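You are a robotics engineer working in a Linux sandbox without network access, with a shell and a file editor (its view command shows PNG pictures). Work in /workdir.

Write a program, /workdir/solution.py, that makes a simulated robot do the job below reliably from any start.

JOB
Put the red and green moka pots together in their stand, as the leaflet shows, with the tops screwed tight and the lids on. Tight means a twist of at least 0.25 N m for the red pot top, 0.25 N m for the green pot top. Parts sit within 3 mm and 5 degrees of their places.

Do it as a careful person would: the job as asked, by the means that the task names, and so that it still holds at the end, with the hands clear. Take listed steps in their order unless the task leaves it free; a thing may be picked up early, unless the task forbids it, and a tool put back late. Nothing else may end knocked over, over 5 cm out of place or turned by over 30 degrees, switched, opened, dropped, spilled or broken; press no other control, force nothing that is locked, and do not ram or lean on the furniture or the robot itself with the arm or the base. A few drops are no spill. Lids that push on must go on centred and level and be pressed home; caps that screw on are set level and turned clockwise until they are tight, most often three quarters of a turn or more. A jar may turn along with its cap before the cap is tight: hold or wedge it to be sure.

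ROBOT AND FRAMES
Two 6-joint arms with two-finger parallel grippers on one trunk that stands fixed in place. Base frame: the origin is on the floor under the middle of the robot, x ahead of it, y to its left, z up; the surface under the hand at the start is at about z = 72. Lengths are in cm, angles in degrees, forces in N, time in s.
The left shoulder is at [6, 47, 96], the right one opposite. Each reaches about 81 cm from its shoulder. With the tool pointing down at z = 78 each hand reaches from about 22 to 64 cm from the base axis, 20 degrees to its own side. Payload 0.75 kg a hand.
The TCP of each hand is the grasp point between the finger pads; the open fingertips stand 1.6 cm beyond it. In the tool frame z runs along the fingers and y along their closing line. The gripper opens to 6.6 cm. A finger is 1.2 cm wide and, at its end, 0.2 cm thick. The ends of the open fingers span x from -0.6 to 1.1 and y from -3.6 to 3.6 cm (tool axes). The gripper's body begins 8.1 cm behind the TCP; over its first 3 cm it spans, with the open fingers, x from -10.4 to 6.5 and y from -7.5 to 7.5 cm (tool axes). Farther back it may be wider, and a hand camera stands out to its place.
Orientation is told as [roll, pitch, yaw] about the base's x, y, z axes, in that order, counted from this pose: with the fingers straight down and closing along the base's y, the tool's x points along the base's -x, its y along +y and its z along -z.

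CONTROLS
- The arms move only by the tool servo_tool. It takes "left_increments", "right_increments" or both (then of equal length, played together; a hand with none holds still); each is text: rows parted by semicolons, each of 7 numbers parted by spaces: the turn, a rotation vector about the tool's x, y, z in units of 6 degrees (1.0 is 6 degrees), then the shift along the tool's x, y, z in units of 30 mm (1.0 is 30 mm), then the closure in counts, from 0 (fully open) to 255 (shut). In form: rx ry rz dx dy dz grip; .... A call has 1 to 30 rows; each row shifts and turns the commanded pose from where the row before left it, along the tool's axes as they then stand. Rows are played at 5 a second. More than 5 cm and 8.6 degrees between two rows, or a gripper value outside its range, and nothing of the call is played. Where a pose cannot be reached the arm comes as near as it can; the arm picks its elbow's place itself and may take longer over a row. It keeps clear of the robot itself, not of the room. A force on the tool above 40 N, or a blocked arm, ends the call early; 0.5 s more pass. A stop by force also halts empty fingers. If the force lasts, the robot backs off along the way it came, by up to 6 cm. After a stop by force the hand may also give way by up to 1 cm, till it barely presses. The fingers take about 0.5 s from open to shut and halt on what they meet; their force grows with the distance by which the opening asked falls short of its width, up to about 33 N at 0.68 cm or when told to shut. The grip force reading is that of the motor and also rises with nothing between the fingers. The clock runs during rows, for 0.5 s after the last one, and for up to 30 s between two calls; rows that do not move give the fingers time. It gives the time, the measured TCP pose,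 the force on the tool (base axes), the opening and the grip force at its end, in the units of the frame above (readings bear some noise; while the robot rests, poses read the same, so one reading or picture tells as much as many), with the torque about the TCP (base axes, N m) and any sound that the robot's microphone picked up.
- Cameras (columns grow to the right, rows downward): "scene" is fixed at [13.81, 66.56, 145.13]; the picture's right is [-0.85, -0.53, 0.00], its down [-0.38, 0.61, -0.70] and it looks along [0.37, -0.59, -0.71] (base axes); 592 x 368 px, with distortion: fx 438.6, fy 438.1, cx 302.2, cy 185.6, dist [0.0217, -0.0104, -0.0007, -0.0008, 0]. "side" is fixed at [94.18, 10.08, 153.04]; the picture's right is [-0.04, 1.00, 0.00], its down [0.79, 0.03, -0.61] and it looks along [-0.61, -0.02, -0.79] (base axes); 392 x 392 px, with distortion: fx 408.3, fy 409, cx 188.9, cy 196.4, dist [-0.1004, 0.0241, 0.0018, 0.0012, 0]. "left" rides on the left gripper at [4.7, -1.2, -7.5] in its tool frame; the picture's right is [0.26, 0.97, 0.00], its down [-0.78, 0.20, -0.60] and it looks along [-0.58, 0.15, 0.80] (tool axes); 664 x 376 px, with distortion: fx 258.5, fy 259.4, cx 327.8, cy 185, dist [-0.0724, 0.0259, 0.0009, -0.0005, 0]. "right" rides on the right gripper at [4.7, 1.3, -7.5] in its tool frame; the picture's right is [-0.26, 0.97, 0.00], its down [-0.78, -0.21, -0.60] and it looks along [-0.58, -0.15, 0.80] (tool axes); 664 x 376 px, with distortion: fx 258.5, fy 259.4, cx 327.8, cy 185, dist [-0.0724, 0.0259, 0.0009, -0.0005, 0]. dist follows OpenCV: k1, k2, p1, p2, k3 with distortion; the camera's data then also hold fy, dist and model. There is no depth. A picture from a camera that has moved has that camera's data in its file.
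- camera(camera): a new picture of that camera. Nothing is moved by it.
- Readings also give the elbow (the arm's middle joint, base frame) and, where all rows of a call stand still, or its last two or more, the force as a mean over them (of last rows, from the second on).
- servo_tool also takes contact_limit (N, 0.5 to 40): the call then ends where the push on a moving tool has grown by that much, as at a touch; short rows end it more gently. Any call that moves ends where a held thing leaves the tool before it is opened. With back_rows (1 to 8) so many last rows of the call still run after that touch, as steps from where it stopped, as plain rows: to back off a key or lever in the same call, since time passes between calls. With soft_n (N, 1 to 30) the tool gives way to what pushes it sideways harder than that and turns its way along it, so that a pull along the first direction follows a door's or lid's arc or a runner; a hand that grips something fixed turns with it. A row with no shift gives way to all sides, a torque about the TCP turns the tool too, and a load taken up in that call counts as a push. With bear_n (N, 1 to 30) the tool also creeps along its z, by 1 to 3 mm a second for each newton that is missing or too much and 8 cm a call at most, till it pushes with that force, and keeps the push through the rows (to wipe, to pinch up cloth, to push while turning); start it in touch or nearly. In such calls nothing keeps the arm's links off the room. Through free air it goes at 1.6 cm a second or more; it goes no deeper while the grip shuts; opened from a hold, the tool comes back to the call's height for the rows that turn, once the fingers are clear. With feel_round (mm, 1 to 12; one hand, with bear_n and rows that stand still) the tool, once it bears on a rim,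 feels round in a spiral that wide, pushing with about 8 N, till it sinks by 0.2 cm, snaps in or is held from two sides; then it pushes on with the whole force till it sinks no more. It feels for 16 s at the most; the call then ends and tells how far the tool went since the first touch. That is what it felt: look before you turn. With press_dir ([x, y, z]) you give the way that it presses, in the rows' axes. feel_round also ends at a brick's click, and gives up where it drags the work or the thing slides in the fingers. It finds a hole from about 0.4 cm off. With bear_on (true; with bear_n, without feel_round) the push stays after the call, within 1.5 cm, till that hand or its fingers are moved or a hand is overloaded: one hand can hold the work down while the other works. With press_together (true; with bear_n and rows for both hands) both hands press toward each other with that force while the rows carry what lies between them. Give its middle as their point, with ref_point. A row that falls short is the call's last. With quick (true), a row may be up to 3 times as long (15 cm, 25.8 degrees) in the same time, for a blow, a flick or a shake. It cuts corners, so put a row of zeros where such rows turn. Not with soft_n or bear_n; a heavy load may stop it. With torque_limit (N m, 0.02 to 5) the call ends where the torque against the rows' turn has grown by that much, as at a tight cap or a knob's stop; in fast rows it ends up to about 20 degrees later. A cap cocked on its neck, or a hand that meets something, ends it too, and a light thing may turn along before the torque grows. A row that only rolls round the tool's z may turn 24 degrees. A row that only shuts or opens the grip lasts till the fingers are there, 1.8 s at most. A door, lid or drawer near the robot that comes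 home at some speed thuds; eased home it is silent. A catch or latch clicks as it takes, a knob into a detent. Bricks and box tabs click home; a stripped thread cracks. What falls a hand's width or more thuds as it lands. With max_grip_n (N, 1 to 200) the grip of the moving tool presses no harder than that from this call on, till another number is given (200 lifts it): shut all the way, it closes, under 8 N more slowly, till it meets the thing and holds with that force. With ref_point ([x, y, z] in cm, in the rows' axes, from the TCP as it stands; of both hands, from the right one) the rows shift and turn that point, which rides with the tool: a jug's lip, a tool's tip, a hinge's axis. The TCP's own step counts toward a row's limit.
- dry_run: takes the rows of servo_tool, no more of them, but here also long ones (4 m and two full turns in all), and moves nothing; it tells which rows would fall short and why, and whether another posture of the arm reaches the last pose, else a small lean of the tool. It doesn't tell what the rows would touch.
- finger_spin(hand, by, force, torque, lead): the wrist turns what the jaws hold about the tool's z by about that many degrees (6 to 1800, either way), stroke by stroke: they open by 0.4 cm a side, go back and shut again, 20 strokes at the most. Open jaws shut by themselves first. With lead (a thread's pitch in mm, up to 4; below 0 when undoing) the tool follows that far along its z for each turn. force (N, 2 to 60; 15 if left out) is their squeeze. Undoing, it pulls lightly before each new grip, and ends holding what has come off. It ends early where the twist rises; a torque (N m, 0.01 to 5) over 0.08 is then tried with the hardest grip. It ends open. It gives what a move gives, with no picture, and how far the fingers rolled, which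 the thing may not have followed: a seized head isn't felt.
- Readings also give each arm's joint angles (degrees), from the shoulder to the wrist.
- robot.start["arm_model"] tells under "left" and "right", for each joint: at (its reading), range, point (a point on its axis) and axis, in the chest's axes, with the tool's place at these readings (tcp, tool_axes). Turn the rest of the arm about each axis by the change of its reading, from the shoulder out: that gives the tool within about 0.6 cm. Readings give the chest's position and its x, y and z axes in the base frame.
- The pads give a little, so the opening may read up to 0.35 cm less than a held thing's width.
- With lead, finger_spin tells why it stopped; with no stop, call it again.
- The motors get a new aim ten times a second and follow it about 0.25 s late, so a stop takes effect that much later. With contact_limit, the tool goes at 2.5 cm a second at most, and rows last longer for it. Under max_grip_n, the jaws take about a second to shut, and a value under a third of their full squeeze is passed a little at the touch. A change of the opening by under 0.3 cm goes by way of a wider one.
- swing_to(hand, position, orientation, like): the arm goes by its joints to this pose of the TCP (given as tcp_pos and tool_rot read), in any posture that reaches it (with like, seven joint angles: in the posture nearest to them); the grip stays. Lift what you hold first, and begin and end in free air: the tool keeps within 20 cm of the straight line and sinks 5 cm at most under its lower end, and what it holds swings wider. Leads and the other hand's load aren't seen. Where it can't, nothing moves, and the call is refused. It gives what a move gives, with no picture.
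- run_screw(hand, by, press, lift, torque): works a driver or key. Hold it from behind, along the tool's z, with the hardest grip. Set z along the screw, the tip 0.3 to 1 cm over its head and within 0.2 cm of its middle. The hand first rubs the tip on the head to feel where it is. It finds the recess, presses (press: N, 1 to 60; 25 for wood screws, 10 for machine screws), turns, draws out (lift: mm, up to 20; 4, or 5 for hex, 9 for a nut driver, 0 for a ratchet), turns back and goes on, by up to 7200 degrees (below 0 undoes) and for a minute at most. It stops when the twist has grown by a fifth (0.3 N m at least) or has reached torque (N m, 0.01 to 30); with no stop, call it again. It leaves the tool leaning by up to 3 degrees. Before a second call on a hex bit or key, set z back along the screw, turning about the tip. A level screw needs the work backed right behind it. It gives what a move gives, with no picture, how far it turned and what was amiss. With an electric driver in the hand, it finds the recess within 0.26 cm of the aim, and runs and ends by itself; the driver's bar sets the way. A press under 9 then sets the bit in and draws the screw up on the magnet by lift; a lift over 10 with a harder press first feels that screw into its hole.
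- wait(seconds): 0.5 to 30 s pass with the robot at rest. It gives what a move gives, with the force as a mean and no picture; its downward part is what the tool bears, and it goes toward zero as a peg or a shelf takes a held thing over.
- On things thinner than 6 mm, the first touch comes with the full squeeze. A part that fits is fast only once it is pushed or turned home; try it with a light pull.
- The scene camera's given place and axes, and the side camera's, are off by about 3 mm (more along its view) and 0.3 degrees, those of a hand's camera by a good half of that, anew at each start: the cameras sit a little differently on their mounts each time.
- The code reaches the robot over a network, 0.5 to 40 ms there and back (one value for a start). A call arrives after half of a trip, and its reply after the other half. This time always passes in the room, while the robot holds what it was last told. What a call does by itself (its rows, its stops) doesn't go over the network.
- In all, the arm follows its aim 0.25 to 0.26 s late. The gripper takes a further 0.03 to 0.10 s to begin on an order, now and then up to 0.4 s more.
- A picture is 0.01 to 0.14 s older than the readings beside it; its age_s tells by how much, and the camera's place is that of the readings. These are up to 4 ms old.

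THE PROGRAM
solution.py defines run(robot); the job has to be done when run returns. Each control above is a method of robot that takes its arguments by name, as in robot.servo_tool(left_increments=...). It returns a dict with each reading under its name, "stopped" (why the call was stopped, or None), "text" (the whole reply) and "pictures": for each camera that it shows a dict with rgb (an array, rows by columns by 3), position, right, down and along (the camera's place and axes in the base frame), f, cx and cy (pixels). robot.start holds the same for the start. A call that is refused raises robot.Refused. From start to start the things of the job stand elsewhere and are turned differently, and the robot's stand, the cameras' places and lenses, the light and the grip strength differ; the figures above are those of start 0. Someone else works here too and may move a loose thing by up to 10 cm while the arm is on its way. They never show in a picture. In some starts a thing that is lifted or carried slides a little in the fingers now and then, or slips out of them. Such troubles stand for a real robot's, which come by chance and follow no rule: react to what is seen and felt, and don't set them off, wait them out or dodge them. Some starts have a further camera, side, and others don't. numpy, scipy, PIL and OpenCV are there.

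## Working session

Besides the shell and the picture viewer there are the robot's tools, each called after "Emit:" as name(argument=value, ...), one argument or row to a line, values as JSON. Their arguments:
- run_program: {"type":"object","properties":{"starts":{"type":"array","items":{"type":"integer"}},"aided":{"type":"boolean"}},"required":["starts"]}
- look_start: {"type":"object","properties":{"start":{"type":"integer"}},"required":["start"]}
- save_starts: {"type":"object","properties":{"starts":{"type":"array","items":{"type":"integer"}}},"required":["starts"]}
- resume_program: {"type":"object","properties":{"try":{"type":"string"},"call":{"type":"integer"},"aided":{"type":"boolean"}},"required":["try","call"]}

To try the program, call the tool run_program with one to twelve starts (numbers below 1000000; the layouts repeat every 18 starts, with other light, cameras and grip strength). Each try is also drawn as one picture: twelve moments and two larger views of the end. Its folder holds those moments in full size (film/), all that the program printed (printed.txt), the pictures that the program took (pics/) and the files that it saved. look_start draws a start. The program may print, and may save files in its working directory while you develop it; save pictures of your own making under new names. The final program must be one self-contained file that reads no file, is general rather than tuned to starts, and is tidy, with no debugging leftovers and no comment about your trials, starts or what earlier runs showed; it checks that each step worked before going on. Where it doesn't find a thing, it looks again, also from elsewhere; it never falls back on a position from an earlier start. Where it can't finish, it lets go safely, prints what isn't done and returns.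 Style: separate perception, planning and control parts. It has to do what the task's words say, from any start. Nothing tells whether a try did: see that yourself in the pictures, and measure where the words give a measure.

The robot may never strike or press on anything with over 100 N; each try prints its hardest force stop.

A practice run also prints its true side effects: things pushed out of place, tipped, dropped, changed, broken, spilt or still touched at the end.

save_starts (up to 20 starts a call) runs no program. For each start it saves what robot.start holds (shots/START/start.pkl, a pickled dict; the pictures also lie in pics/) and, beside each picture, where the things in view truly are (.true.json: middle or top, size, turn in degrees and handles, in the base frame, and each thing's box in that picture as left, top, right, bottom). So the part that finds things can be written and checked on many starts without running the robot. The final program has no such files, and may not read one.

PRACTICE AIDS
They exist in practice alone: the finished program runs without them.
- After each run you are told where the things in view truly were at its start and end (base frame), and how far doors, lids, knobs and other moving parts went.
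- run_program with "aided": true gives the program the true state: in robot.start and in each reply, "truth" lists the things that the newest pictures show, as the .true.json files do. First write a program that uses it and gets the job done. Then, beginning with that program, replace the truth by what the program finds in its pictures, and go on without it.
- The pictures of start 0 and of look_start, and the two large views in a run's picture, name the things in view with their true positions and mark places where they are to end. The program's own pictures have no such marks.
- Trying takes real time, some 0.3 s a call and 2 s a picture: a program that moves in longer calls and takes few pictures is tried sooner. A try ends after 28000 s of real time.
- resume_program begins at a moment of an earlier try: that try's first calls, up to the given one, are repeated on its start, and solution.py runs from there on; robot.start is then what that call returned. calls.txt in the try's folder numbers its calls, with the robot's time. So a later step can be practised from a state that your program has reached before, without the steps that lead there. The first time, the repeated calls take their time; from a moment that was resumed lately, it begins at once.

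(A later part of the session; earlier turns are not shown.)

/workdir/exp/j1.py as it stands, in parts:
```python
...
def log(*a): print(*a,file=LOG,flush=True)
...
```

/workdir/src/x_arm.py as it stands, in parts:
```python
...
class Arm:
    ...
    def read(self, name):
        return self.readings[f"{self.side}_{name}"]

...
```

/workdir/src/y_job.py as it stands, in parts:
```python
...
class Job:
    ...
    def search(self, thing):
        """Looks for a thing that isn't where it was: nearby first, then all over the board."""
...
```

```bash
cd /workdir; awk '/pick large top/{f=1} f' runs/028_start81/log.txt | grep -v "settle\|rise\|grasp" | cut -c1-200 | sed -n 1,110p
```

```text
pick large top left lean 0 yaw -80->-40 cost 0.8 spot None
  [58 #477] step/pick large top [58.25 37.87 73.34] d [ 0.02 -0.05  0.02] tilt [-0.1  0.4] sup 0.84 seen 1.00  | true [58.6 37.2 73.2] off [-0.33  0.68  0.14] t0 y87.0
  sink left 0.05 18 [-0.08  0.01] p [58.32 37.87 79.99] F [-5.1, 0.4, 2.7] M [0.01, -0.24, 0.06] w 6.6 0.0
  grip (0.0, 30) p [58.29 37.89 79.97] F [-2.3, 0.0, 3.0] M [0.01, -0.23, -0.02] w 6.02 33.3 
  [59 #500] measure_hold/measure_hold large top [58.26 37.8  73.26] d [ 0.01 -0.07 -0.09] tilt [0.  0.9] sup 0.72 seen 0.71  | true [58.6 37.2 73.2] off [-0.32  0.6   0.06] t0 y87.0
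== step at call 505 t 852 real 1327
  [60 #507] measure_hold/measure_hold large top [46.76 21.34 84.71] d [-0.15  0.11 -0.02] tilt [ 1.3 -0.7] sup 0.64 seen 0.71  | true [47.  20.7 84.2] off [-0.2   0.65  0.51] t3 y126.0
  [60 #507] line_up/measure_base large plate [42.59 16.12 81.35] d [ 0.01 -0.06  0.05] tilt [0.  0.1] sup 0.60 seen 1.00  | true [42.8 15.7 81.2] off [-0.21  0.42  0.15] t0 y-108.0
  sink left 0.67 19 [-0.08  0.04] p [42.65 16.07 86.95] F [6.1, -3.9, 10.1] M [0.09, 0.47, -0.05] w 6.02 32.9
  grip (6.6,) p [42.63 16.13 86.92] F [5.9, -5.5, 1.3] M [0.1, 0.23, 0.04] w 6.63 0.1 
  [61 #543] put_in_place/let_go large top [42.63 16.16 80.28] d [-0.04  0.07  0.14] tilt [0.1 0.5] sup 0.81 seen 1.00  | true [42.7 15.7 80. ] off [-0.11  0.48  0.28] t0 y127.0
== step at call 543 t 916 real 1412
  [62 #545] screw/look_at_top large top [42.61 16.27 80.22] d [-0.03  0.05  0.07] tilt [-0.1 -0.2] sup 0.73 seen 1.00  | true [42.7 15.7 80. ] off [-0.13  0.59  0.22] t0 y127.0
  sink left -0.07 17 [ 0.12 -0.12] p [42.49 16.35 84.15] F [-3.1, 2.6, 2.9] M [0.14, 0.16, -0.02] w 6.63 0.0
  grip (0.0, 200) p [42.58 16.31 84.14] F [4.3, -4.9, 11.0] M [0.24, 0.35, -0.06] w 5.87 33.6 
  press 11.0 2 p [42.59 16.33 84.1 ] F [4.4, -4.0, 16.5] M [0.15, 0.32, 0.01] w 5.87 32.5 tilt 0.2
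  roll 330 did 329 {'torque_limit': 0.12} # 569 p [42.4  16.34 83.8 ] F [-4.6, 4.0, 11.5] M [-0.32, -0.15, 0.07] w 5.84 32.6 tilt 0.4 
  grip (6.6,) p [42.42 16.47 83.83] F [-3.2, 2.1, -0.5] M [-0.19, -0.15, 0.03] w 6.61 0.0 
  [63 #587] screw/look_at_top large top [42.63 16.23 80.01] d [ 0.03 -0.01 -0.21] tilt [-0.6  0.2] sup 0.81 seen 1.00  | true [42.7 15.7 79.8] off [-0.09  0.53  0.21] t0 y158.0
  sink left 0.06 16 [-0.02 -0.04] p [42.57 16.3  84.07] F [1.8, 0.5, 3.9] M [0.17, 0.19, 0.01] w 6.61 0.0
  grip (0.0, 200) p [42.57 16.29 84.03] F [2.1, -2.1, 8.4] M [0.2, 0.26, 0.0] w 5.78 32.8 
  press 11.0 2 p [42.54 16.27 83.95] F [-0.9, 0.7, 14.7] M [-0.08, -0.19, -0.04] w 5.81 32.6 tilt 0.1
  roll 215 did 214 {'torque_limit': 0.12} # 610 p [42.53 16.29 83.74] F [0.7, -1.3, 11.6] M [0.0, -0.18, 0.08] w 5.79 32.2 tilt 0.0 
  grip (6.6,) p [42.54 16.43 83.79] F [-3.4, 3.0, -0.7] M [-0.22, -0.13, 0.01] w 6.63 0.1 
  [64 #628] screw/look_at_top large top [42.47 16.31 79.83] d [-0.08  0.05 -0.18] tilt [-0.2  0.1] sup 0.77 seen 1.00  | true [42.7 15.7 79.6] off [-0.2   0.65  0.23] t0 y-57.0
  sink left -0.01 17 [ 0.12 -0.08] p [42.33 16.4  83.82] F [-1.1, 0.0, 3.2] M [0.22, 0.12, -0.04] w 6.63 0.0
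  grip (0.0, 200) p [42.36 16.43 83.79] F [-1.6, 1.6, 6.5] M [-0.15, 0.2, -0.11] w 5.87 32.7 
  press 11.0 1 p [42.38 16.44 83.75] F [-4.9, 4.1, 12.2] M [-0.13, -0.08, -0.01] w 5.87 33.0 tilt 0.2
  roll 332 did 7 {'torque_limit': 0.12} # 651 p [42.41 16.45 83.78] F [-4.1, 3.5, -0.2] M [-0.18, -0.09, -0.12] w 5.87 32.8 tilt 0.2 stopped in row 3 (left hand): the torque grew by the amount asked; 
  press 20.0 4 p [42.39 16.48 83.46] F [0.8, -0.9, 23.3] M [-0.16, -0.05, -0.03] w 5.87 32.0 tilt 0.1
  roll 7 did 6 {'rest': 3} # 657 p [42.42 16.57 83.43] F [0.1, -9.0, 25.7] M [-0.35, 0.69, 0.24] w 5.87 32.6 tilt 0.3 
  roll 7 did 7 {'rest': 3} # 658 p [42.46 16.61 83.43] F [1.7, -10.3, 27.0] M [-0.21, 0.74, 0.24] w 5.87 32.8 tilt 0.3 
  roll 7 did 7 {'rest': 3} # 659 p [42.46 16.65 83.43] F [-6.1, -3.2, 22.2] M [-0.37, 0.05, 0.31] w 5.87 31.8 tilt 0.4 
  roll 7 did 7 {'rest': 3} # 660 p [42.44 16.67 83.44] F [-9.9, -2.2, 20.7] M [-0.4, -0.07, 0.37] w 5.87 32.4 tilt 0.5 
  roll 7 did 6 {'rest': 3} # 661 p [42.5  16.72 83.41] F [-6.6, -3.6, 23.9] M [-0.22, 0.27, 0.42] w 5.87 32.0 tilt 0.6 
  roll 7 did 7 {'rest': 3} # 662 p [42.54 16.72 83.42] F [-2.6, -7.0, 24.5] M [0.11, 0.24, 0.42] w 5.87 32.4 tilt 0.6 
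  roll 7 did 8 {'rest': 3} # 663 p [42.63 16.78 83.4 ] F [0.8, -8.9, 26.8] M [0.11, 0.33, 0.34] w 5.87 32.5 tilt 0.6 
  roll 7 did 6 {'rest': 3} # 665 p [42.71 16.87 83.43] F [-2.6, -10.0, 25.9] M [0.0, 0.36, 0.48] w 5.87 32.8 tilt 0.9 
  roll 7 did 8 {'rest': 3} # 666 p [42.83 16.99 83.4 ] F [-4.9, -8.2, 24.1] M [-0.28, -0.12, 0.42] w 5.87 32.5 tilt 1.0 
  roll 7 did 8 {'rest': 3} # 667 p [43.02 17.22 83.45] F [-5.6, -4.5, 21.4] M [-0.49, -0.21, 0.17] w 5.83 31.1 tilt 1.3 
  roll 7 did 6 {'rest': 3} # 668 p [43.24 17.35 83.44] F [1.4, -9.4, 24.9] M [-0.13, 0.03, 0.41] w 5.79 30.0 tilt 1.5 
  roll 7 did 6 {'rest': 3} # 670 p [43.47 17.53 83.43] F [0.5, -10.5, 20.6] M [-0.55, -0.06, 0.45] w 5.8 29.7 tilt 1.6 
  roll 7 did 8 {'rest': 3} # 671 p [43.83 17.7  83.49] F [0.9, -8.9, 18.4] M [-0.64, -0.3, 0.2] w 5.62 31.5 tilt 2.1 
  roll 7 did 6 {'rest': 3} # 672 p [43.99 17.76 83.51] F [1.2, -9.5, 16.7] M [-0.64, -0.24, 0.44] w 5.6 29.8 tilt 2.1 
  roll 7 did 7 {'rest': 3} # 673 p [44.15 17.74 83.58] F [4.0, -10.7, 17.5] M [-0.64, -0.18, 0.44] w 5.49 26.7 tilt 2.2 
  roll 7 did 6 {'rest': 3} # 674 p [44.21 17.68 83.57] F [4.8, -10.7, 17.7] M [-0.84, -0.26, 0.72] w 5.44 31.7 tilt 2.3 
  roll 217 did 213 {} # 676 p [44.37 18.71 83.64] F [-1.4, 6.4, 11.6] M [0.61, 0.22, 0.88] w 5.33 29.3 tilt 2.4 
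  grip (6.6,) p [44.38 18.78 83.62] F [6.3, -4.0, 1.7] M [0.1, 0.27, -0.02] w 6.61 0.0 
  [65 #694] screw/look_at_top large top [41.89 16.08 79.7 ] d [-0.56 -0.24 -0.13] tilt [0.  0.1] sup 0.20 seen 1.00 NONE | true [46.5 17.9 79.6] off [-4.57 -1.78  0.1 ] t0 y13.0
!! SETBACK 1 the large top isn't where it was | lost large top
== step at call 703 t 1255 real 1867
  [71 #705] screw/look_at_top large top [46.19 18.46 79.77] d [-0.03 -0.21 -0.06] tilt [0.1 0.5] sup 0.79 seen 1.00  | true [46.5 17.9 79.6] off [-0.27  0.6   0.17] t0 y13.0
  sink left 0.01 16 [-0.04 -0.02] p [46.24 18.54 83.78] F [2.4, -0.7, 3.7] M [0.11, 0.21, 0.02] w 6.61 0.1
  grip (0.0, 200) p [46.25 18.56 83.74] F [2.0, -0.1, 7.9] M [0.21, 0.34, -0.01] w 5.86 33.4 
  roll 115 did 115 {} # 728 p [46.27 18.61 83.74] F [0.6, -0.3, 4.7] M [0.17, -0.05, 0.16] w 5.86 33.0 tilt 0.2 
  grip (6.6,) p [46.26 18.62 83.74] F [3.8, -2.4, 1.2] M [0.18, 0.15, 0.0] w 6.58 0.0 
  [72 #747] screw/look_at_top large top [46.2  18.73 79.74] d [ 0.01  0.2  -0.03] tilt [-0.3 -0.1] sup 0.77 seen 1.00  | true [46.3 18.  79.6] off [-0.14  0.68  0.14] t0 y-103.0
== step at call 747 t 1337 real 1946
pick small top right lean 27 yaw 14->55 cost 6.3 spot None
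  [73 #750] step/pick small top [45.19 -8.45 73.35] d [0.09 0.13 0.02] tilt [-0.3 -0.1] sup 0.85 seen 1.00  | true [45.  -8.9 73.2] off [0.19 0.45 0.15] t0 y180.0
  sink left -0.09 12 [0.11 0.04] p [45.29 -8.44 79.  ] F [-4.1, -4.4, 3.3] M [-0.18, 0.15, -0.14] w 6.56 0.0
  grip (0.0, 30) p [45.34 -8.44 79.  ] F [-3.8, -3.0, 5.4] M [-0.26, 0.16, -0.17] w 5.24 32.9 
  [74 #766] measure_hold/measure_hold small top [45.29 -8.44 73.32] d [ 0.09  0.01 -0.03] tilt [-0.5 -0.1] sup 0.72 seen 0.62  | true [45.  -8.9 73.2] off [0.29 0.46 0.12] t0 y180.0
== step at call 771 t 1386 real 1995
  [75 #773] measure_hold/measure_hold small top [38.47  9.53 82.39] d [-0.09  0.08  0.02] tilt [0.4 1.2] sup 0.65 seen 0.63  | true [38.7  9.3 82.1] off [-0.21  0.26  0.29] t1 y-140.0
  [75 #773] line_up/measure_base small plate [43.5   6.49 80.46] d [-0.09 -0.03 -0.04] tilt [-0.  0.] sup 0.67 seen 1.00  | true [43.5  6.1 80.4] off [-0.    0.39  0.06] t0 y-111.0
  sink left 0.64 12 [-0.13 -0.27] p [43.77  6.72 85.04] F [-1.5, -2.3, 8.0] M [0.2, -0.19, -0.04] w 5.24 33.0
  grip (6.6,) p [43.76  6.69 85.03] F [-5.5, -7.9, -1.0] M [0.15, -0.16, 0.01] w 6.6 0.1 
  [76 #808] put_in_place/let_go small top [43.54  6.57 79.38] d [-0.09 -0.19  0.03] tilt [-0.2 -0.2] sup 0.85 seen 1.00  | true [43.7  6.2 79.2] off [-0.16  0.42  0.18] t0 y-139.0
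== step at call 808 t 1446 real 2071
  [77 #811] screw/look_at_top small top [43.55  6.74 79.48] d [0.03 0.2  0.13] tilt [0.  0.4] sup 0.82 seen 1.00  | true [43.7  6.2 79.2] off [-0.15  0.59  0.28] t0 y-139.0
  sink left -0.17 13 [ 0.14 -0.05] p [43.41  6.83 83.31] F [-4.6, 4.7, 0.9] M [0.17, 0.03, 0.0] w 6.58 0.0
  grip (0.0, 200) p [43.45  6.79 83.26] F [0.2, -0.4, 4.4] M [0.17, 0.04, -0.05] w 5.01 32.8 
  press 11.0 2 p [43.5   6.74 83.16] F [-0.9, 1.1, 17.2] M [0.01, -0.16, -0.05] w 5.0 32.6 tilt 0.2
  roll 284 did 284 {'torque_limit': 0.12} # 834 p [43.47  6.82 82.91] F [-3.4, 2.9, 13.6] M [-0.46, -0.24, 0.12] w 5.0 32.5 tilt 0.4 
  grip (6.6,) p [43.49  6.84 82.9 ] F [5.7, -6.0, 1.8] M [0.18, 0.21, 0.01] w 6.62 0.1 
  [78 #851] screw/look_at_top small top [43.45  6.85 79.28] d [-0.1   0.07 -0.2 ] tilt [-0.3  0. ] sup 0.85 seen 1.00  | true [43.5  6.3 79. ] off [-0.06  0.59  0.28] t0 y-64.0
  sink left -0.02 15 [-0.05  0.04] p [43.46  6.82 83.27] F [2.8, -2.2, 3.8] M [0.09, 0.17, 0.02] w 6.62 0.1
  grip (0.0, 200) p [43.46  6.86 83.16] F [-0.4, 0.7, 7.1] M [0.28, 0.12, -0.01] w 5.11 32.7 
  press 11.0 2 p [43.42  6.91 83.04] F [-7.0, 6.1, 12.8] M [-0.14, -0.2, 0.03] w 5.08 32.2 tilt 0.1
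  roll 330 did 313 {'torque_limit': 0.12} # 873 p [43.4   6.84 82.75] F [-2.7, 2.8, 0.8] M [-0.01, -0.1, -0.14] w 5.05 32.1 tilt 0.2 stopped in row 12 (left hand): the torque grew by the amount asked;
  grip (6.6,) p [43.46  6.78 82.75] F [5.0, -7.1, 0.5] M [0.2, 0.15, -0.05] w 6.54 0.1 
  [79 #889] screw/look_at_top small top [43.41  6.83 79.04] d [-0.01 -0.03 -0.24] tilt [-0.   0.2] sup 0.76 seen 1.00  | true [43.5  6.3 78.8] off [-0.13  0.57  0.24] t0 y-16.0
  sink left -0.08 11 [ 0.   -0.04] p [43.41  6.89 82.96] F [2.7, -4.0, 2.9] M [0.22, 0.12, -0.04] w 6.54 0.1
  grip (0.0, 200) p [43.41  6.87 82.87] F [4.6, -4.5, 6.7] M [0.38, 0.12, -0.05] w 5.11 32.7 
  press 11.0 1 p [43.4   6.86 82.81] F [-4.7, 4.6, 13.2] M [-0.21, -0.27, -0.06] w 5.1 32.6 tilt 0.2
  roll 223 did 2 {'torque_limit': 0.12} # 905 p [43.37  6.9  82.75] F [-7.9, 7.2, -1.9] M [-0.15, -0.22, -0.04] w 5.06 32.5 tilt 0.4 stopped in row 2 (left hand): the torque grew by the amount asked; 
  press 20.0 3 p [43.37  6.87 82.68] F [-6.9, 6.9, 23.9] M [-0.26, -0.31, -0.06] w 5.06 32.4 tilt 0.3
  roll 7 did 6 {'rest': 3} # 910 p [43.57  7.05 82.64] F [-5.1, -3.4, 26.3] M [-0.9, 0.04, 0.18] w 5.06 32.3 tilt 0.4 
  roll 7 did 7 {'rest': 3} # 911 p [43.64  7.05 82.65] F [2.4, -12.2, 30.4] M [-0.6, 0.22, 0.11] w 5.06 32.5 tilt 0.4 
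  roll 7 did 7 {'rest': 3} # 912 p [43.67  7.07 82.64] F [-1.6, -7.8, 28.1] M [-0.66, 0.21, 0.16] w 5.06 33.0 tilt 0.3 
  roll 7 did 7 {'rest': 3} # 913 p [43.81  7.08 82.65] F [-4.1, -4.8, 24.7] M [-0.92, -0.01, 0.23] w 5.07 32.7 tilt 0.4 
  roll 7 did 7 {'rest': 3} # 914 p [43.84  7.1  82.64] F [-0.2, -7.4, 26.1] M [-0.72, 0.33, 0.24] w 5.07 32.2 tilt 0.3 
  roll 7 did 7 {'rest': 3} # 915 p [43.86  7.11 82.64] F [-0.8, -9.1, 27.3] M [-0.54, 0.36, 0.24] w 5.07 32.8 tilt 0.3 
  roll 7 did 7 {'rest': 3} # 916 p [43.82  7.09 82.64] F [-2.0, -6.8, 27.1] M [-0.48, 0.31, 0.22] w 5.03 31.7 tilt 0.3 
  roll 7 did 6 {'rest': 3} # 918 p [43.88  7.09 82.65] F [-2.2, -11.8, 26.0] M [-0.55, 0.45, 0.28] w 5.04 32.2 tilt 0.4 
  roll 7 did 7 {'rest': 3} # 919 p [43.91  7.   82.67] F [-5.3, -10.6, 24.7] M [-0.89, 0.4, 0.32] w 5.03 30.8 tilt 0.6 
  roll 7 did 7 {'rest': 3} # 920 p [43.86  7.02 82.64] F [0.8, -16.6, 28.7] M [-0.57, 0.77, 0.34] w 5.0 30.5 tilt 0.5 
  roll 7 did 7 {'rest': 3} # 921 p [43.82  7.02 82.64] F [2.9, -18.2, 30.4] M [-0.18, 0.73, 0.39] w 5.0 29.8 tilt 0.4 
  roll 7 did 7 {'rest': 3} # 923 p [43.76  7.03 82.64] F [2.2, -21.6, 32.1] M [-0.09, 1.26, 0.4] w 5.0 29.9 tilt 0.3 
  roll 7 did 7 {'rest': 3} # 924 p [43.74  7.05 82.64] F [0.4, -20.3, 31.2] M [-0.12, 1.08, 0.39] w 5.0 29.8 tilt 0.3 
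  roll 7 did 7 {'rest': 3} # 925 p [43.72  7.09 82.63] F [-7.2, -12.7, 28.1] M [-0.41, 0.8, 0.36] w 4.98 30.2 tilt 0.4 
  roll 7 did 7 {'rest': 3} # 926 p [43.69  7.13 82.63] F [-10.8, -10.6, 28.4] M [-0.28, 0.83, 0.46] w 4.98 30.5 tilt 0.5 
  roll 7 did 7 {'rest': 3} # 927 p [43.65  7.17 82.63] F [-15.3, -6.2, 25.0] M [-0.38, 0.45, 0.54] w 4.98 29.9 tilt 0.6 
  roll 111 did 110 {} # 930 p [43.64  7.52 82.85] F [-4.4, 5.5, 4.0] M [0.17, 0.18, 0.23] w 5.0 30.1 tilt 1.3 
  grip (6.6,) p [43.69  7.54 82.88] F [-3.0, 3.1, -1.9] M [-0.16, -0.07, 0.02] w 6.57 0.2 
  [80 #946] screw/look_at_top small top [43.89  7.61 79.  ] d [ 0.49  0.76 -0.04] tilt [-0.2 -0. ] sup 0.89 seen 1.00  | true [43.9  7.  78.8] off [-0.04  0.61  0.2 ] t0 y137.0
  sink left 0.08 16 [-0.03 -0.03] p [43.89  7.64 83.08] F [0.7, 0.2, 4.0] M [0.1, 0.25, -0.01] w 6.57 0.1
  grip (0.0, 200) p [43.88  7.61 83.04] F [4.8, -3.4, 8.2] M [0.03, 0.13, -0.02] w 5.1 32.8 
  roll 240 did 239 {} # 968 p [43.76  7.43 83.04] F [-1.8, 2.2, -1.2] M [-0.11, -0.02, 0.07] w 5.11 32.3 tilt 0.3 
```

```bash
cd /workdir; cat > exp/tw.py <<'E'
# twist sequences of the tightening strokes, with the thread angle before/after
import re,sys,glob,pickle
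for d in sorted(sum((glob.glob(f'/workdir/runs/{r}*') for r in sys.argv[1:]),[])):
    try: L=open(d+'/log.txt').read().split('\n')
    except: continue
    seq=[];what=''
    for l in L:
        m=re.search(r'look_at_top (\w+) top',l)
        if m: what=m.group(1)
        if l.startswith('  press 20') or l.startswith('  press 2'): seq=[];p0=[float(x) for x in re.search(r'p \[([^\]]*)\]',l).group(1).split()];on=True
        m=re.match(r"  roll \d+ did (-?\d+) \{'rest.*# (\d+) p \[([^\]]*)\] F \[([^\]]*)\] M \[([^\]]*)\]",l)
        if m:
            p=[float(x) for x in m.group(3).split()];seq.append((float(m.group(5).split(',')[2]),float(m.group(4).split(',')[2]),((p[0]-p0[0])**2+(p[1]-p0[1])**2)**.5,int(m.group(2))))
        elif seq and l.startswith(('  grip','  roll')):
            print(d[-7:],what,'#%d'%seq[-1][3],' '.join('%.2f'%s[0] for s in seq),'| Fz %.0f moved %.2f'%(sum(s[1] for s in seq)/len(seq),seq[-1][2]));seq=[]
E
python3 exp/tw.py 028 | grep -v "t78 small"
```

```text
start72 large #616 0.23 0.29 0.38 0.37 0.51 0.57 | Fz 23 moved 0.40
start72 small #888 0.24 0.31 0.19 0.13 0.21 0.36 0.26 0.46 -0.01 | Fz 23 moved 1.17
start72 small #939 0.33 0.41 0.33 0.26 0.42 0.37 0.54 | Fz 25 moved 0.53
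start73 large #630 0.38 0.36 0.42 0.44 0.50 | Fz 28 moved 0.20
start73 small #826 0.20 0.26 0.43 0.37 0.40 0.30 0.39 0.49 0.45 | Fz 24 moved 0.37
start75 large #692 0.28 0.22 0.25 0.42 0.37 0.38 0.33 0.45 0.40 0.48 | Fz 25 moved 0.73
start75 small #970 0.19 0.24 0.26 0.33 0.34 0.27 0.29 0.46 0.20 0.22 0.26 0.27 0.32 0.24 0.38 0.37 | Fz 24 moved 1.83
start75 small #1018 0.39 0.36 0.29 0.38 0.25 0.24 0.36 0.33 0.42 0.43 0.46 | Fz 22 moved 1.05
start77 large #683 0.30 0.39 0.46 0.41 0.43 | Fz 28 moved 0.13
start77 small #840 0.15 0.16 -0.01 0.13 0.31 0.34 0.33 0.47 0.53 | Fz 20 moved 1.24
start78 large #860 0.42 0.33 0.46 0.55 | Fz 29 moved 0.26
start81 large #674 0.24 0.24 0.31 0.37 0.42 0.42 0.34 0.48 0.42 0.17 0.41 0.45 0.20 0.44 0.44 0.72 | Fz 22 moved 2.18
start81 small #927 0.18 0.11 0.16 0.23 0.24 0.24 0.22 0.28 0.32 0.34 0.39 0.40 0.39 0.36 0.46 0.54 | Fz 28 moved 0.41
start82 large #635 0.33 0.35 0.21 0.34 0.42 0.43 0.46 | Fz 26 moved 0.34
start82 small #889 0.21 0.27 0.31 0.36 0.35 0.24 0.28 0.35 0.30 0.30 0.26 0.30 0.37 0.50 0.36 0.36 | Fz 27 moved 1.04
start82 small #937 0.39 0.29 0.40 0.42 0.43 0.37 0.29 0.61 | Fz 27 moved 0.38
start83 large #582 0.28 0.30 0.42 0.41 0.49 | Fz 25 moved 0.22
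start83 small #830 0.24 0.26 0.32 0.32 0.35 0.41 0.44 0.42 | Fz 26 moved 0.40
```

```bash
cd /workdir; ls runs/028_start78 runs/028_start80; cat runs/028_start78/printed.txt; cat runs/028_start80/printed.txt; tail -3 runs/028_start80/calls.txt; grep -il "out of place" -r runs/0*/ --include=*.txt | head; free -m
```

```text
runs/028_start78:
calls.txt
film
film.png
log.pkl
log.txt
pics
printed.txt
solution.py
states.pkl
trace.txt

runs/028_start80:
calls.txt
film
film.png
log.txt
pics
printed.txt
solution.py
trace.txt
Setback: the small gasket doesn't sit right
Setback: the large plate doesn't sit right
Setback: the large plate doesn't sit right
Setback: the large plate doesn't sit right
Traceback (most recent call last):
  File "solution.py", line 2062, in dev_run
    try: _run(R)
         ~~~~^^^
  File "solution.py", line 1954, in run
    task()
    ~~~~^^
  File "solution.py", line 1928, in work
    if not self.step():
           ~~~~~~~~~^^
  File "solution.py", line 2030, in step
    r=f(s,*a,**k)
  File "solution.py", line 1898, in step
    self.screw(tops[0])
    ~~~~~~~~~~^^^^^^^^^
  File "solution.py", line 1886, in screw
    self.open_and_rise(depth)
    ~~~~~~~~~~~~~~~~~~^^^^^^^
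  File "solution.py", line 1715, in open_and_rise
    self.arm.rise(depth + 0.3, FINGERTIP)
    ~~~~~~~~~~~~~^^^^^^^^^^^^^^^^^^^^^^^^
  File "solution.py", line 2030, in rise
    r=f(s,*a,**k)
  File "solution.py", line 1465, in rise
    stopped = self.play([command])
  File "solution.py", line 1368, in play
    stopped = self.send(rows, **options)
  File "solution.py", line 1376, in send
    reply = self.robot.servo_tool(**{f"{self.side}_increments": increments}, **options)
  File "solution.py", line 1970, in f
    if time.time()-s.t0>s.limit or s.n>s.most: raise SystemError('dev limit')
                                               ^^^^^^^^^^^^^^^^^^^^^^^^^^^^^^
SystemError: dev limit
calls 1247 pics 94 t 2180.5 real 3001
44 61.1 s camera
45 64.5 s servo_tool
46 64.5 s camera
               total        used        free      shared  buff/cache   available
Mem:            3987         398        3152          13         702        3588
Swap:              0           0           0
```

```bash
cd /workdir; awk '/pick large top/{f=1} f' runs/028_start75/log.txt | grep -v "settle\|rise\|grasp\|roll 7" | cut -c1-200 | sed -n 1,90p
```

```text
pick large top left lean 0 yaw -2->-39 cost 0.1 spot None
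  [60 #485] step/pick large top [40.65 32.73 73.41] d [0.03 0.02 0.  ] tilt [-0.2 -0.1] sup 0.80 seen 1.00  | true [40.6 32.2 73.2] off [0.05 0.53 0.21] t0 y0.0
  sink left -0.04 16 [ 0.12 -0.02] p [40.57 32.75 79.97] F [-0.4, -0.2, 3.4] M [0.15, 0.22, -0.04] w 6.58 0.0
  grip (0.0, 30) p [40.58 32.72 79.96] F [-0.2, 0.6, 6.0] M [-0.19, 0.16, -0.02] w 6.07 33.0 
  [61 #509] measure_hold/measure_hold large top [40.75 32.76 73.37] d [ 0.09  0.02 -0.04] tilt [-0.5  0.1] sup 0.70 seen 0.72  | true [40.6 32.2 73.2] off [0.15 0.53 0.17] t0 y1.0
== step at call 513 t 897 real 1396
  [62 #515] measure_hold/measure_hold large top [44.62 23.85 84.44] d [-0.07 -0.03  0.04] tilt [0.9 0.2] sup 0.68 seen 0.72  | true [44.6 23.3 84.2] off [0.03 0.59 0.24] t1 y-36.0
  [62 #515] line_up/measure_base large plate [40.54 18.69 81.38] d [ 0.1  -0.17  0.01] tilt [-0.  0.] sup 0.60 seen 1.00  | true [40.4 18.3 81.1] off [0.14 0.39 0.28] t3 y-104.0
  sink left 1.92 5 [-0.2   0.14] p [40.64 18.56 88.08] F [4.1, -3.5, 8.2] M [0.23, 0.18, -0.03] w 6.06 32.8
!! SETBACK 1 the large top didn't go in | lost None
== step at call 529 t 927 real 1438
  [63 #531] measure_hold/measure_hold large top [44.59 23.74 84.17] d [-0.02  0.04 -0.06] tilt [ 1.6 -1.5] sup 0.65 seen 0.71  | true [44.6 23.2 83.8] off [-0.    0.58  0.37] t3 y-36.0
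  [63 #531] line_up/measure_base large plate [40.46 18.69 81.39] d [-0.08  0.    0.02] tilt [-0.  0.] sup 0.61 seen 1.00  | true [40.3 18.3 81.1] off [0.16 0.39 0.29] t3 y-103.0
  sink left 0.62 17 [-0.09  0.06] p [40.34 18.78 86.85] F [-2.4, 3.3, 10.5] M [0.27, 0.21, -0.07] w 6.01 32.3
  grip (6.6,) p [40.48 18.69 86.9 ] F [-7.3, 5.5, -1.2] M [-0.1, -0.21, -0.04] w 6.59 0.1 
  [64 #568] put_in_place/let_go large top [40.37 18.75 80.23] d [-0.17  0.12  0.01] tilt [-0.3  0.9] sup 0.75 seen 1.00  | true [40.2 18.3 80. ] off [0.16 0.47 0.23] t0 y-35.0
== step at call 568 t 994 real 1544
  [65 #570] screw/look_at_top large top [40.31 18.87 80.24] d [-0.03  0.01  0.02] tilt [-0.1 -0.3] sup 0.77 seen 1.00  | true [40.2 18.3 80. ] off [0.1  0.59 0.24] t0 y-35.0
  sink left -0.00 15 [ 0.05 -0.01] p [40.24 18.85 84.23] F [-0.3, -1.2, 2.8] M [0.2, 0.14, -0.05] w 6.59 0.0
  grip (0.0, 200) p [40.28 18.89 84.2 ] F [3.3, -2.6, 7.6] M [0.06, 0.35, -0.02] w 5.84 32.8 
  press 11.0 2 p [40.28 18.91 84.18] F [2.5, -2.2, 16.1] M [0.15, 0.25, -0.02] w 5.84 33.1 tilt 0.0
  roll 331 did 331 {'torque_limit': 0.12} # 594 p [40.19 19.   83.87] F [-2.4, 1.2, 10.5] M [-0.1, -0.31, 0.02] w 5.84 32.4 tilt 0.3 
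  grip (6.6,) p [40.39 18.99 83.98] F [-6.8, 5.6, 0.1] M [-0.08, -0.12, -0.01] w 6.57 0.0 
  [66 #613] screw/look_at_top large top [40.42 18.95 80.01] d [ 0.12  0.11 -0.23] tilt [-0.4  0.2] sup 0.84 seen 1.00  | true [40.3 18.4 79.8] off [0.13 0.54 0.21] t0 y-7.0
  sink left 0.03 18 [-0.11 -0.04] p [40.48 19.01 84.03] F [2.0, -0.9, 4.4] M [0.15, 0.21, -0.04] w 6.57 0.0
  grip (0.0, 200) p [40.38 18.97 83.9 ] F [4.8, -3.8, 7.8] M [0.23, 0.24, -0.02] w 5.85 33.0 
  press 11.0 2 p [40.37 18.99 83.86] F [-2.7, 2.5, 14.3] M [-0.25, -0.35, 0.0] w 5.85 32.9 tilt 0.2
  roll 224 did 223 {'torque_limit': 0.12} # 639 p [40.22 19.04 83.61] F [-0.9, 0.4, 1.8] M [-0.01, -0.26, -0.09] w 5.86 32.7 tilt 0.6 stopped in row 29 (left hand): the torque grew by the amount asked
  grip (6.6,) p [40.21 19.03 83.62] F [-0.2, -0.6, -0.2] M [-0.06, -0.17, -0.05] w 6.62 0.1 
  [67 #657] screw/look_at_top large top [40.25 19.   79.82] d [-0.12  0.03 -0.19] tilt [-0.2 -0. ] sup 0.74 seen 1.00  | true [40.1 18.5 79.6] off [0.17 0.47 0.22] t0 y130.0
  sink left -0.14 15 [ 0.12 -0.08] p [40.11 19.08 83.68] F [-2.0, 1.0, 2.4] M [0.13, 0.21, 0.0] w 6.62 0.1
  grip (0.0, 200) p [40.16 19.11 83.66] F [0.2, 1.4, 6.1] M [0.01, 0.24, -0.05] w 5.84 33.1 
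  press 11.0 2 p [40.21 19.12 83.64] F [-4.5, 2.7, 15.2] M [-0.07, -0.03, 0.01] w 5.84 32.8 tilt 0.1
  roll 332 did 5 {'torque_limit': 0.12} # 677 p [40.29 19.2  83.57] F [2.6, -2.5, 0.0] M [0.17, 0.08, -0.23] w 5.84 32.2 tilt 0.1 stopped in row 3 (left hand): the torque grew by the amount asked; the
  press 20.0 3 p [40.27 19.2  83.52] F [4.4, -3.0, 26.9] M [0.11, 0.36, -0.11] w 5.84 32.1 tilt 0.2
  roll 147 did 145 {} # 695 p [40.32 19.28 83.58] F [-3.0, -1.8, 0.0] M [-0.34, -0.02, 0.21] w 5.78 29.3 tilt 0.3 
  grip (6.6,) p [40.32 19.26 83.59] F [-1.1, 1.2, -1.1] M [-0.05, -0.16, -0.04] w 6.61 0.1 
  [68 #713] screw/look_at_top large top [40.31 19.67 79.76] d [ 0.09  0.67 -0.06] tilt [-0.1 -0.2] sup 0.68 seen 1.00  | true [40.2 19.1 79.6] off [0.11 0.55 0.16] t0 y-79.0
  sink left 0.05 14 [ 0.1  -0.01] p [40.21 19.65 83.81] F [0.8, -0.5, 3.8] M [0.12, 0.21, 0.03] w 6.61 0.2
  grip (0.0, 200) p [40.29 19.69 83.78] F [-2.1, 1.3, 2.8] M [-0.1, -0.07, -0.05] w 5.85 33.0 
  roll 12 did 11 {} # 733 p [40.27 19.59 83.76] F [-8.1, 5.1, 1.1] M [-0.1, -0.01, 0.11] w 5.85 32.4 tilt 0.2 
  grip (6.6,) p [40.3  19.58 83.77] F [-7.3, 5.0, 0.9] M [-0.14, -0.14, 0.04] w 6.59 0.0 
  [69 #751] screw/look_at_top large top [40.34 19.48 79.82] d [ 0.03 -0.17  0.06] tilt [-0.5 -0. ] sup 0.76 seen 1.00  | true [40.2 19.  79.6] off [0.14 0.48 0.22] t0 y-90.0
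== step at call 751 t 1350 real 1977
pick small top right lean 0 yaw 59->65 cost 4.0 spot [28.35  0.65 73.37]
  [70 #754] step/pick small top [40.41 -6.82 73.42] d [0.03 0.04 0.04] tilt [-0.3 -0.1] sup 0.88 seen 1.00  | true [40.  -7.2 73.2] off [0.41 0.42 0.22] t0 y-116.0
  sink left -0.04 13 [0.09 0.05] p [40.32 -6.84 78.98] F [-10.0, -10.1, 2.3] M [-0.12, 0.09, -0.01] w 6.54 0.1
  grip (0.0, 30) p [40.38 -6.79 78.98] F [-10.8, -11.6, 3.0] M [0.12, 0.01, 0.02] w 5.25 32.8 
  [71 #774] measure_hold/measure_hold small top [40.48 -6.8  73.43] d [0.07 0.02 0.01] tilt [-0.9  0.1] sup 0.79 seen 0.68  | true [40.1 -7.2 73.2] off [0.38 0.44 0.23] t0 y-116.0
== step at call 780 t 1406 real 2031
  [72 #782] measure_hold/measure_hold small top [28.14  0.49 77.43] d [-0.01 -0.06 -0.03] tilt [-0.   1.2] sup 0.77 seen 0.69  | true [27.8  0.2 77.1] off [0.31 0.29 0.33] t2 y-111.0
  sink left 0.63 2 [-0.12 -0.05] p [28.47  0.75 78.99] F [-4.8, -9.1, 9.9] M [-0.31, 0.06, -0.02] w 5.25 33.0
  grip (6.6,) p [28.45  0.8  78.94] F [-3.1, -3.6, 0.0] M [0.14, -0.01, -0.03] w 6.59 0.0 
  [73 #803] put_aside/let_go small top [28.42  0.62 73.35] d [-0.06 -0.07 -0.05] tilt [-0.3  0.6] sup 0.89 seen 1.00  | true [28.1  0.3 73.2] off [0.29 0.32 0.15] t0 y-111.0
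== step at call 803 t 1445 real 2075
pick small top left lean 0 yaw -104->-49 cost 0.2 spot None
  [74 #806] step/pick small top [28.46  0.79 73.38] d [0.04 0.17 0.03] tilt [ 0. -0.] sup 0.87 seen 1.00  | true [28.1  0.3 73.2] off [0.33 0.48 0.18] t0 y-111.0
  sink left -0.03 15 [ 0.14 -0.18] p [28.32  0.91 78.95] F [-2.7, 5.3, 3.6] M [0.26, 0.09, -0.06] w 6.59 0.1
  grip (0.0, 30) p [28.33  0.86 78.95] F [-0.4, 1.3, 4.6] M [0.33, 0.19, -0.05] w 5.21 32.8 
  [75 #826] measure_hold/measure_hold small top [28.39  0.78 73.39] d [-0.07 -0.01  0.01] tilt [-0.1  0.1] sup 0.58 seen 0.69  | true [28.   0.3 73.2] off [0.36 0.48 0.19] t1 y-111.0
== step at call 831 t 1498 real 2125
  [76 #833] measure_hold/measure_hold small top [45.63  9.03 82.98] d [ 0.1  -0.02 -0.  ] tilt [-0.2 -0.8] sup 0.60 seen 0.69  | true [45.4  8.4 82.7] off [0.23 0.66 0.28] t1 y-56.0
  [76 #833] line_up/measure_base small plate [40.74  7.48 80.61] d [0.1  0.6  0.04] tilt [0. 0.] sup 0.54 seen 0.86  | true [40.4  6.9 80.4] off [0.34 0.58 0.21] t0 y-80.0
  sink left 0.65 9 [-0.06 -0.01] p [40.68  7.53 85.02] F [4.5, -3.9, 8.8] M [0.32, 0.07, -0.04] w 5.21 33.1
  grip (6.6,) p [40.7   7.55 85.01] F [-2.4, 2.7, 2.0] M [0.17, 0.18, -0.02] w 6.57 0.1 
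  [77 #860] put_in_place/let_go small top [40.73  7.57 79.44] d [-0.07  0.07  0.02] tilt [-0.7 -0.1] sup 0.87 seen 1.00  | true [40.5  7.1 79.2] off [0.24 0.49 0.24] t0 y-56.0
== step at call 860 t 1545 real 2181
  [78 #862] screw/look_at_top small top [40.64  7.57 79.47] d [-0.01  0.01  0.06] tilt [-0.1 -0.3] sup 0.84 seen 1.00  | true [40.5  7.1 79.2] off [0.15 0.5  0.27] t0 y-56.0
  sink left 0.02 12 [-0.    0.01] p [40.64  7.52 83.49] F [1.2, -1.6, 2.2] M [0.22, 0.14, -0.06] w 6.57 0.0
  grip (0.0, 200) p [40.63  7.57 83.38] F [-5.2, 5.1, 3.5] M [-0.1, -0.24, 0.02] w 5.02 33.0 
  press 11.0 1 p [40.66  7.6  83.28] F [-3.9, 3.2, 12.7] M [-0.13, -0.16, -0.04] w 5.03 32.9 tilt 0.2
  roll 329 did 329 {'torque_limit': 0.12} # 880 p [40.64  7.6  82.96] F [-7.2, 6.7, 11.0] M [-0.34, -0.39, 0.06] w 4.98 32.2 tilt 0.6 
  grip (6.58,) p [40.72  7.6  82.99] F [-3.0, 2.8, 1.9] M [0.18, 0.18, -0.04] w 6.61 0.1 
  [79 #897] screw/look_at_top small top [40.63  7.65 79.21] d [-0.    0.12 -0.26] tilt [-0.1  0.4] sup 0.80 seen 1.00  | true [40.4  7.1 79. ] off [0.28 0.53 0.21] t0 y-25.0
  sink left 0.01 11 [ 0.04 -0.08] p [40.58  7.77 83.22] F [2.0, -3.1, 2.8] M [0.15, 0.2, 0.0] w 6.61 0.1
  grip (0.0, 200) p [40.52  7.77 83.18] F [-9.0, 8.1, 0.7] M [-0.18, -0.27, 0.03] w 5.07 32.7 
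  press 11.0 2 p [40.47  7.69 82.95] F [4.1, -5.1, 15.5] M [0.09, 0.12, -0.03] w 5.03 32.0 tilt 0.3
  roll 219 did 218 {'torque_limit': 0.12} # 914 p [40.61  7.67 82.75] F [1.8, -3.3, 16.1] M [0.02, -0.25, 0.11] w 5.03 31.8 tilt 0.5 
  grip (6.6,) p [40.67  7.51 82.73] F [-5.0, 5.8, 1.2] M [0.2, 0.19, -0.05] w 6.57 0.0 
  [80 #932] screw/look_at_top small top [40.51  7.66 79.03] d [-0.11 -0.03 -0.18] tilt [-0.3 -0.1] sup 0.87 seen 1.00  | true [40.2  7.2 78.8] off [0.29 0.51 0.23] t0 y115.0
  sink left 0.08 11 [0.   0.01] p [40.47  7.63 83.11] F [1.7, -1.8, 3.5] M [0.18, 0.19, -0.01] w 6.57 0.1
  grip (0.0, 200) p [40.45  7.63 83.  ] F [0.7, 1.6, 5.6] M [0.03, -0.01, -0.03] w 5.08 33.4 
  press 11.0 2 p [40.47  7.7  82.75] F [0.3, -0.8, 16.4] M [0.27, -0.07, 0.0] w 5.07 32.0 tilt 0.2
  roll 329 did 9 {'torque_limit': 0.12} # 948 p [40.5   7.71 82.77] F [1.0, -0.1, 0.0] M [0.09, 0.13, -0.02] w 5.06 31.5 tilt 0.3 stopped in row 3 (left hand): the torque grew by the amount asked; the
  press 20.0 3 p [40.53  7.69 82.72] F [-2.5, 2.7, 23.3] M [-0.09, -0.25, -0.04] w 5.06 31.7 tilt 0.3
  grip (6.4399999999999995,) p [42.21  8.21 82.89] F [-2.6, 2.1, 0.4] M [0.12, 0.06, 0.03] w 6.43 0.1 
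  [81 #985] screw/look_at_top small top [40.76  8.26 78.99] d [ 0.29  0.61 -0.04] tilt [-0.3  0.1] sup 0.82 seen 1.00  | true [40.6  7.7 78.8] off [0.19 0.54 0.19] t0 y31.0
  sink left 0.06 13 [ 0.01 -0.03] p [40.72  8.31 83.05] F [2.7, -2.5, 3.2] M [0.18, 0.18, -0.04] w 6.43 0.0
  grip (0.0, 200) p [40.75  8.33 83.02] F [4.6, -5.0, 6.7] M [0.24, 0.3, -0.03] w 5.07 32.6 
  press 20.0 3 p [40.79  8.33 82.69] F [7.1, -7.9, 28.7] M [0.27, 0.08, -0.09] w 5.03 32.0 tilt 0.2
```

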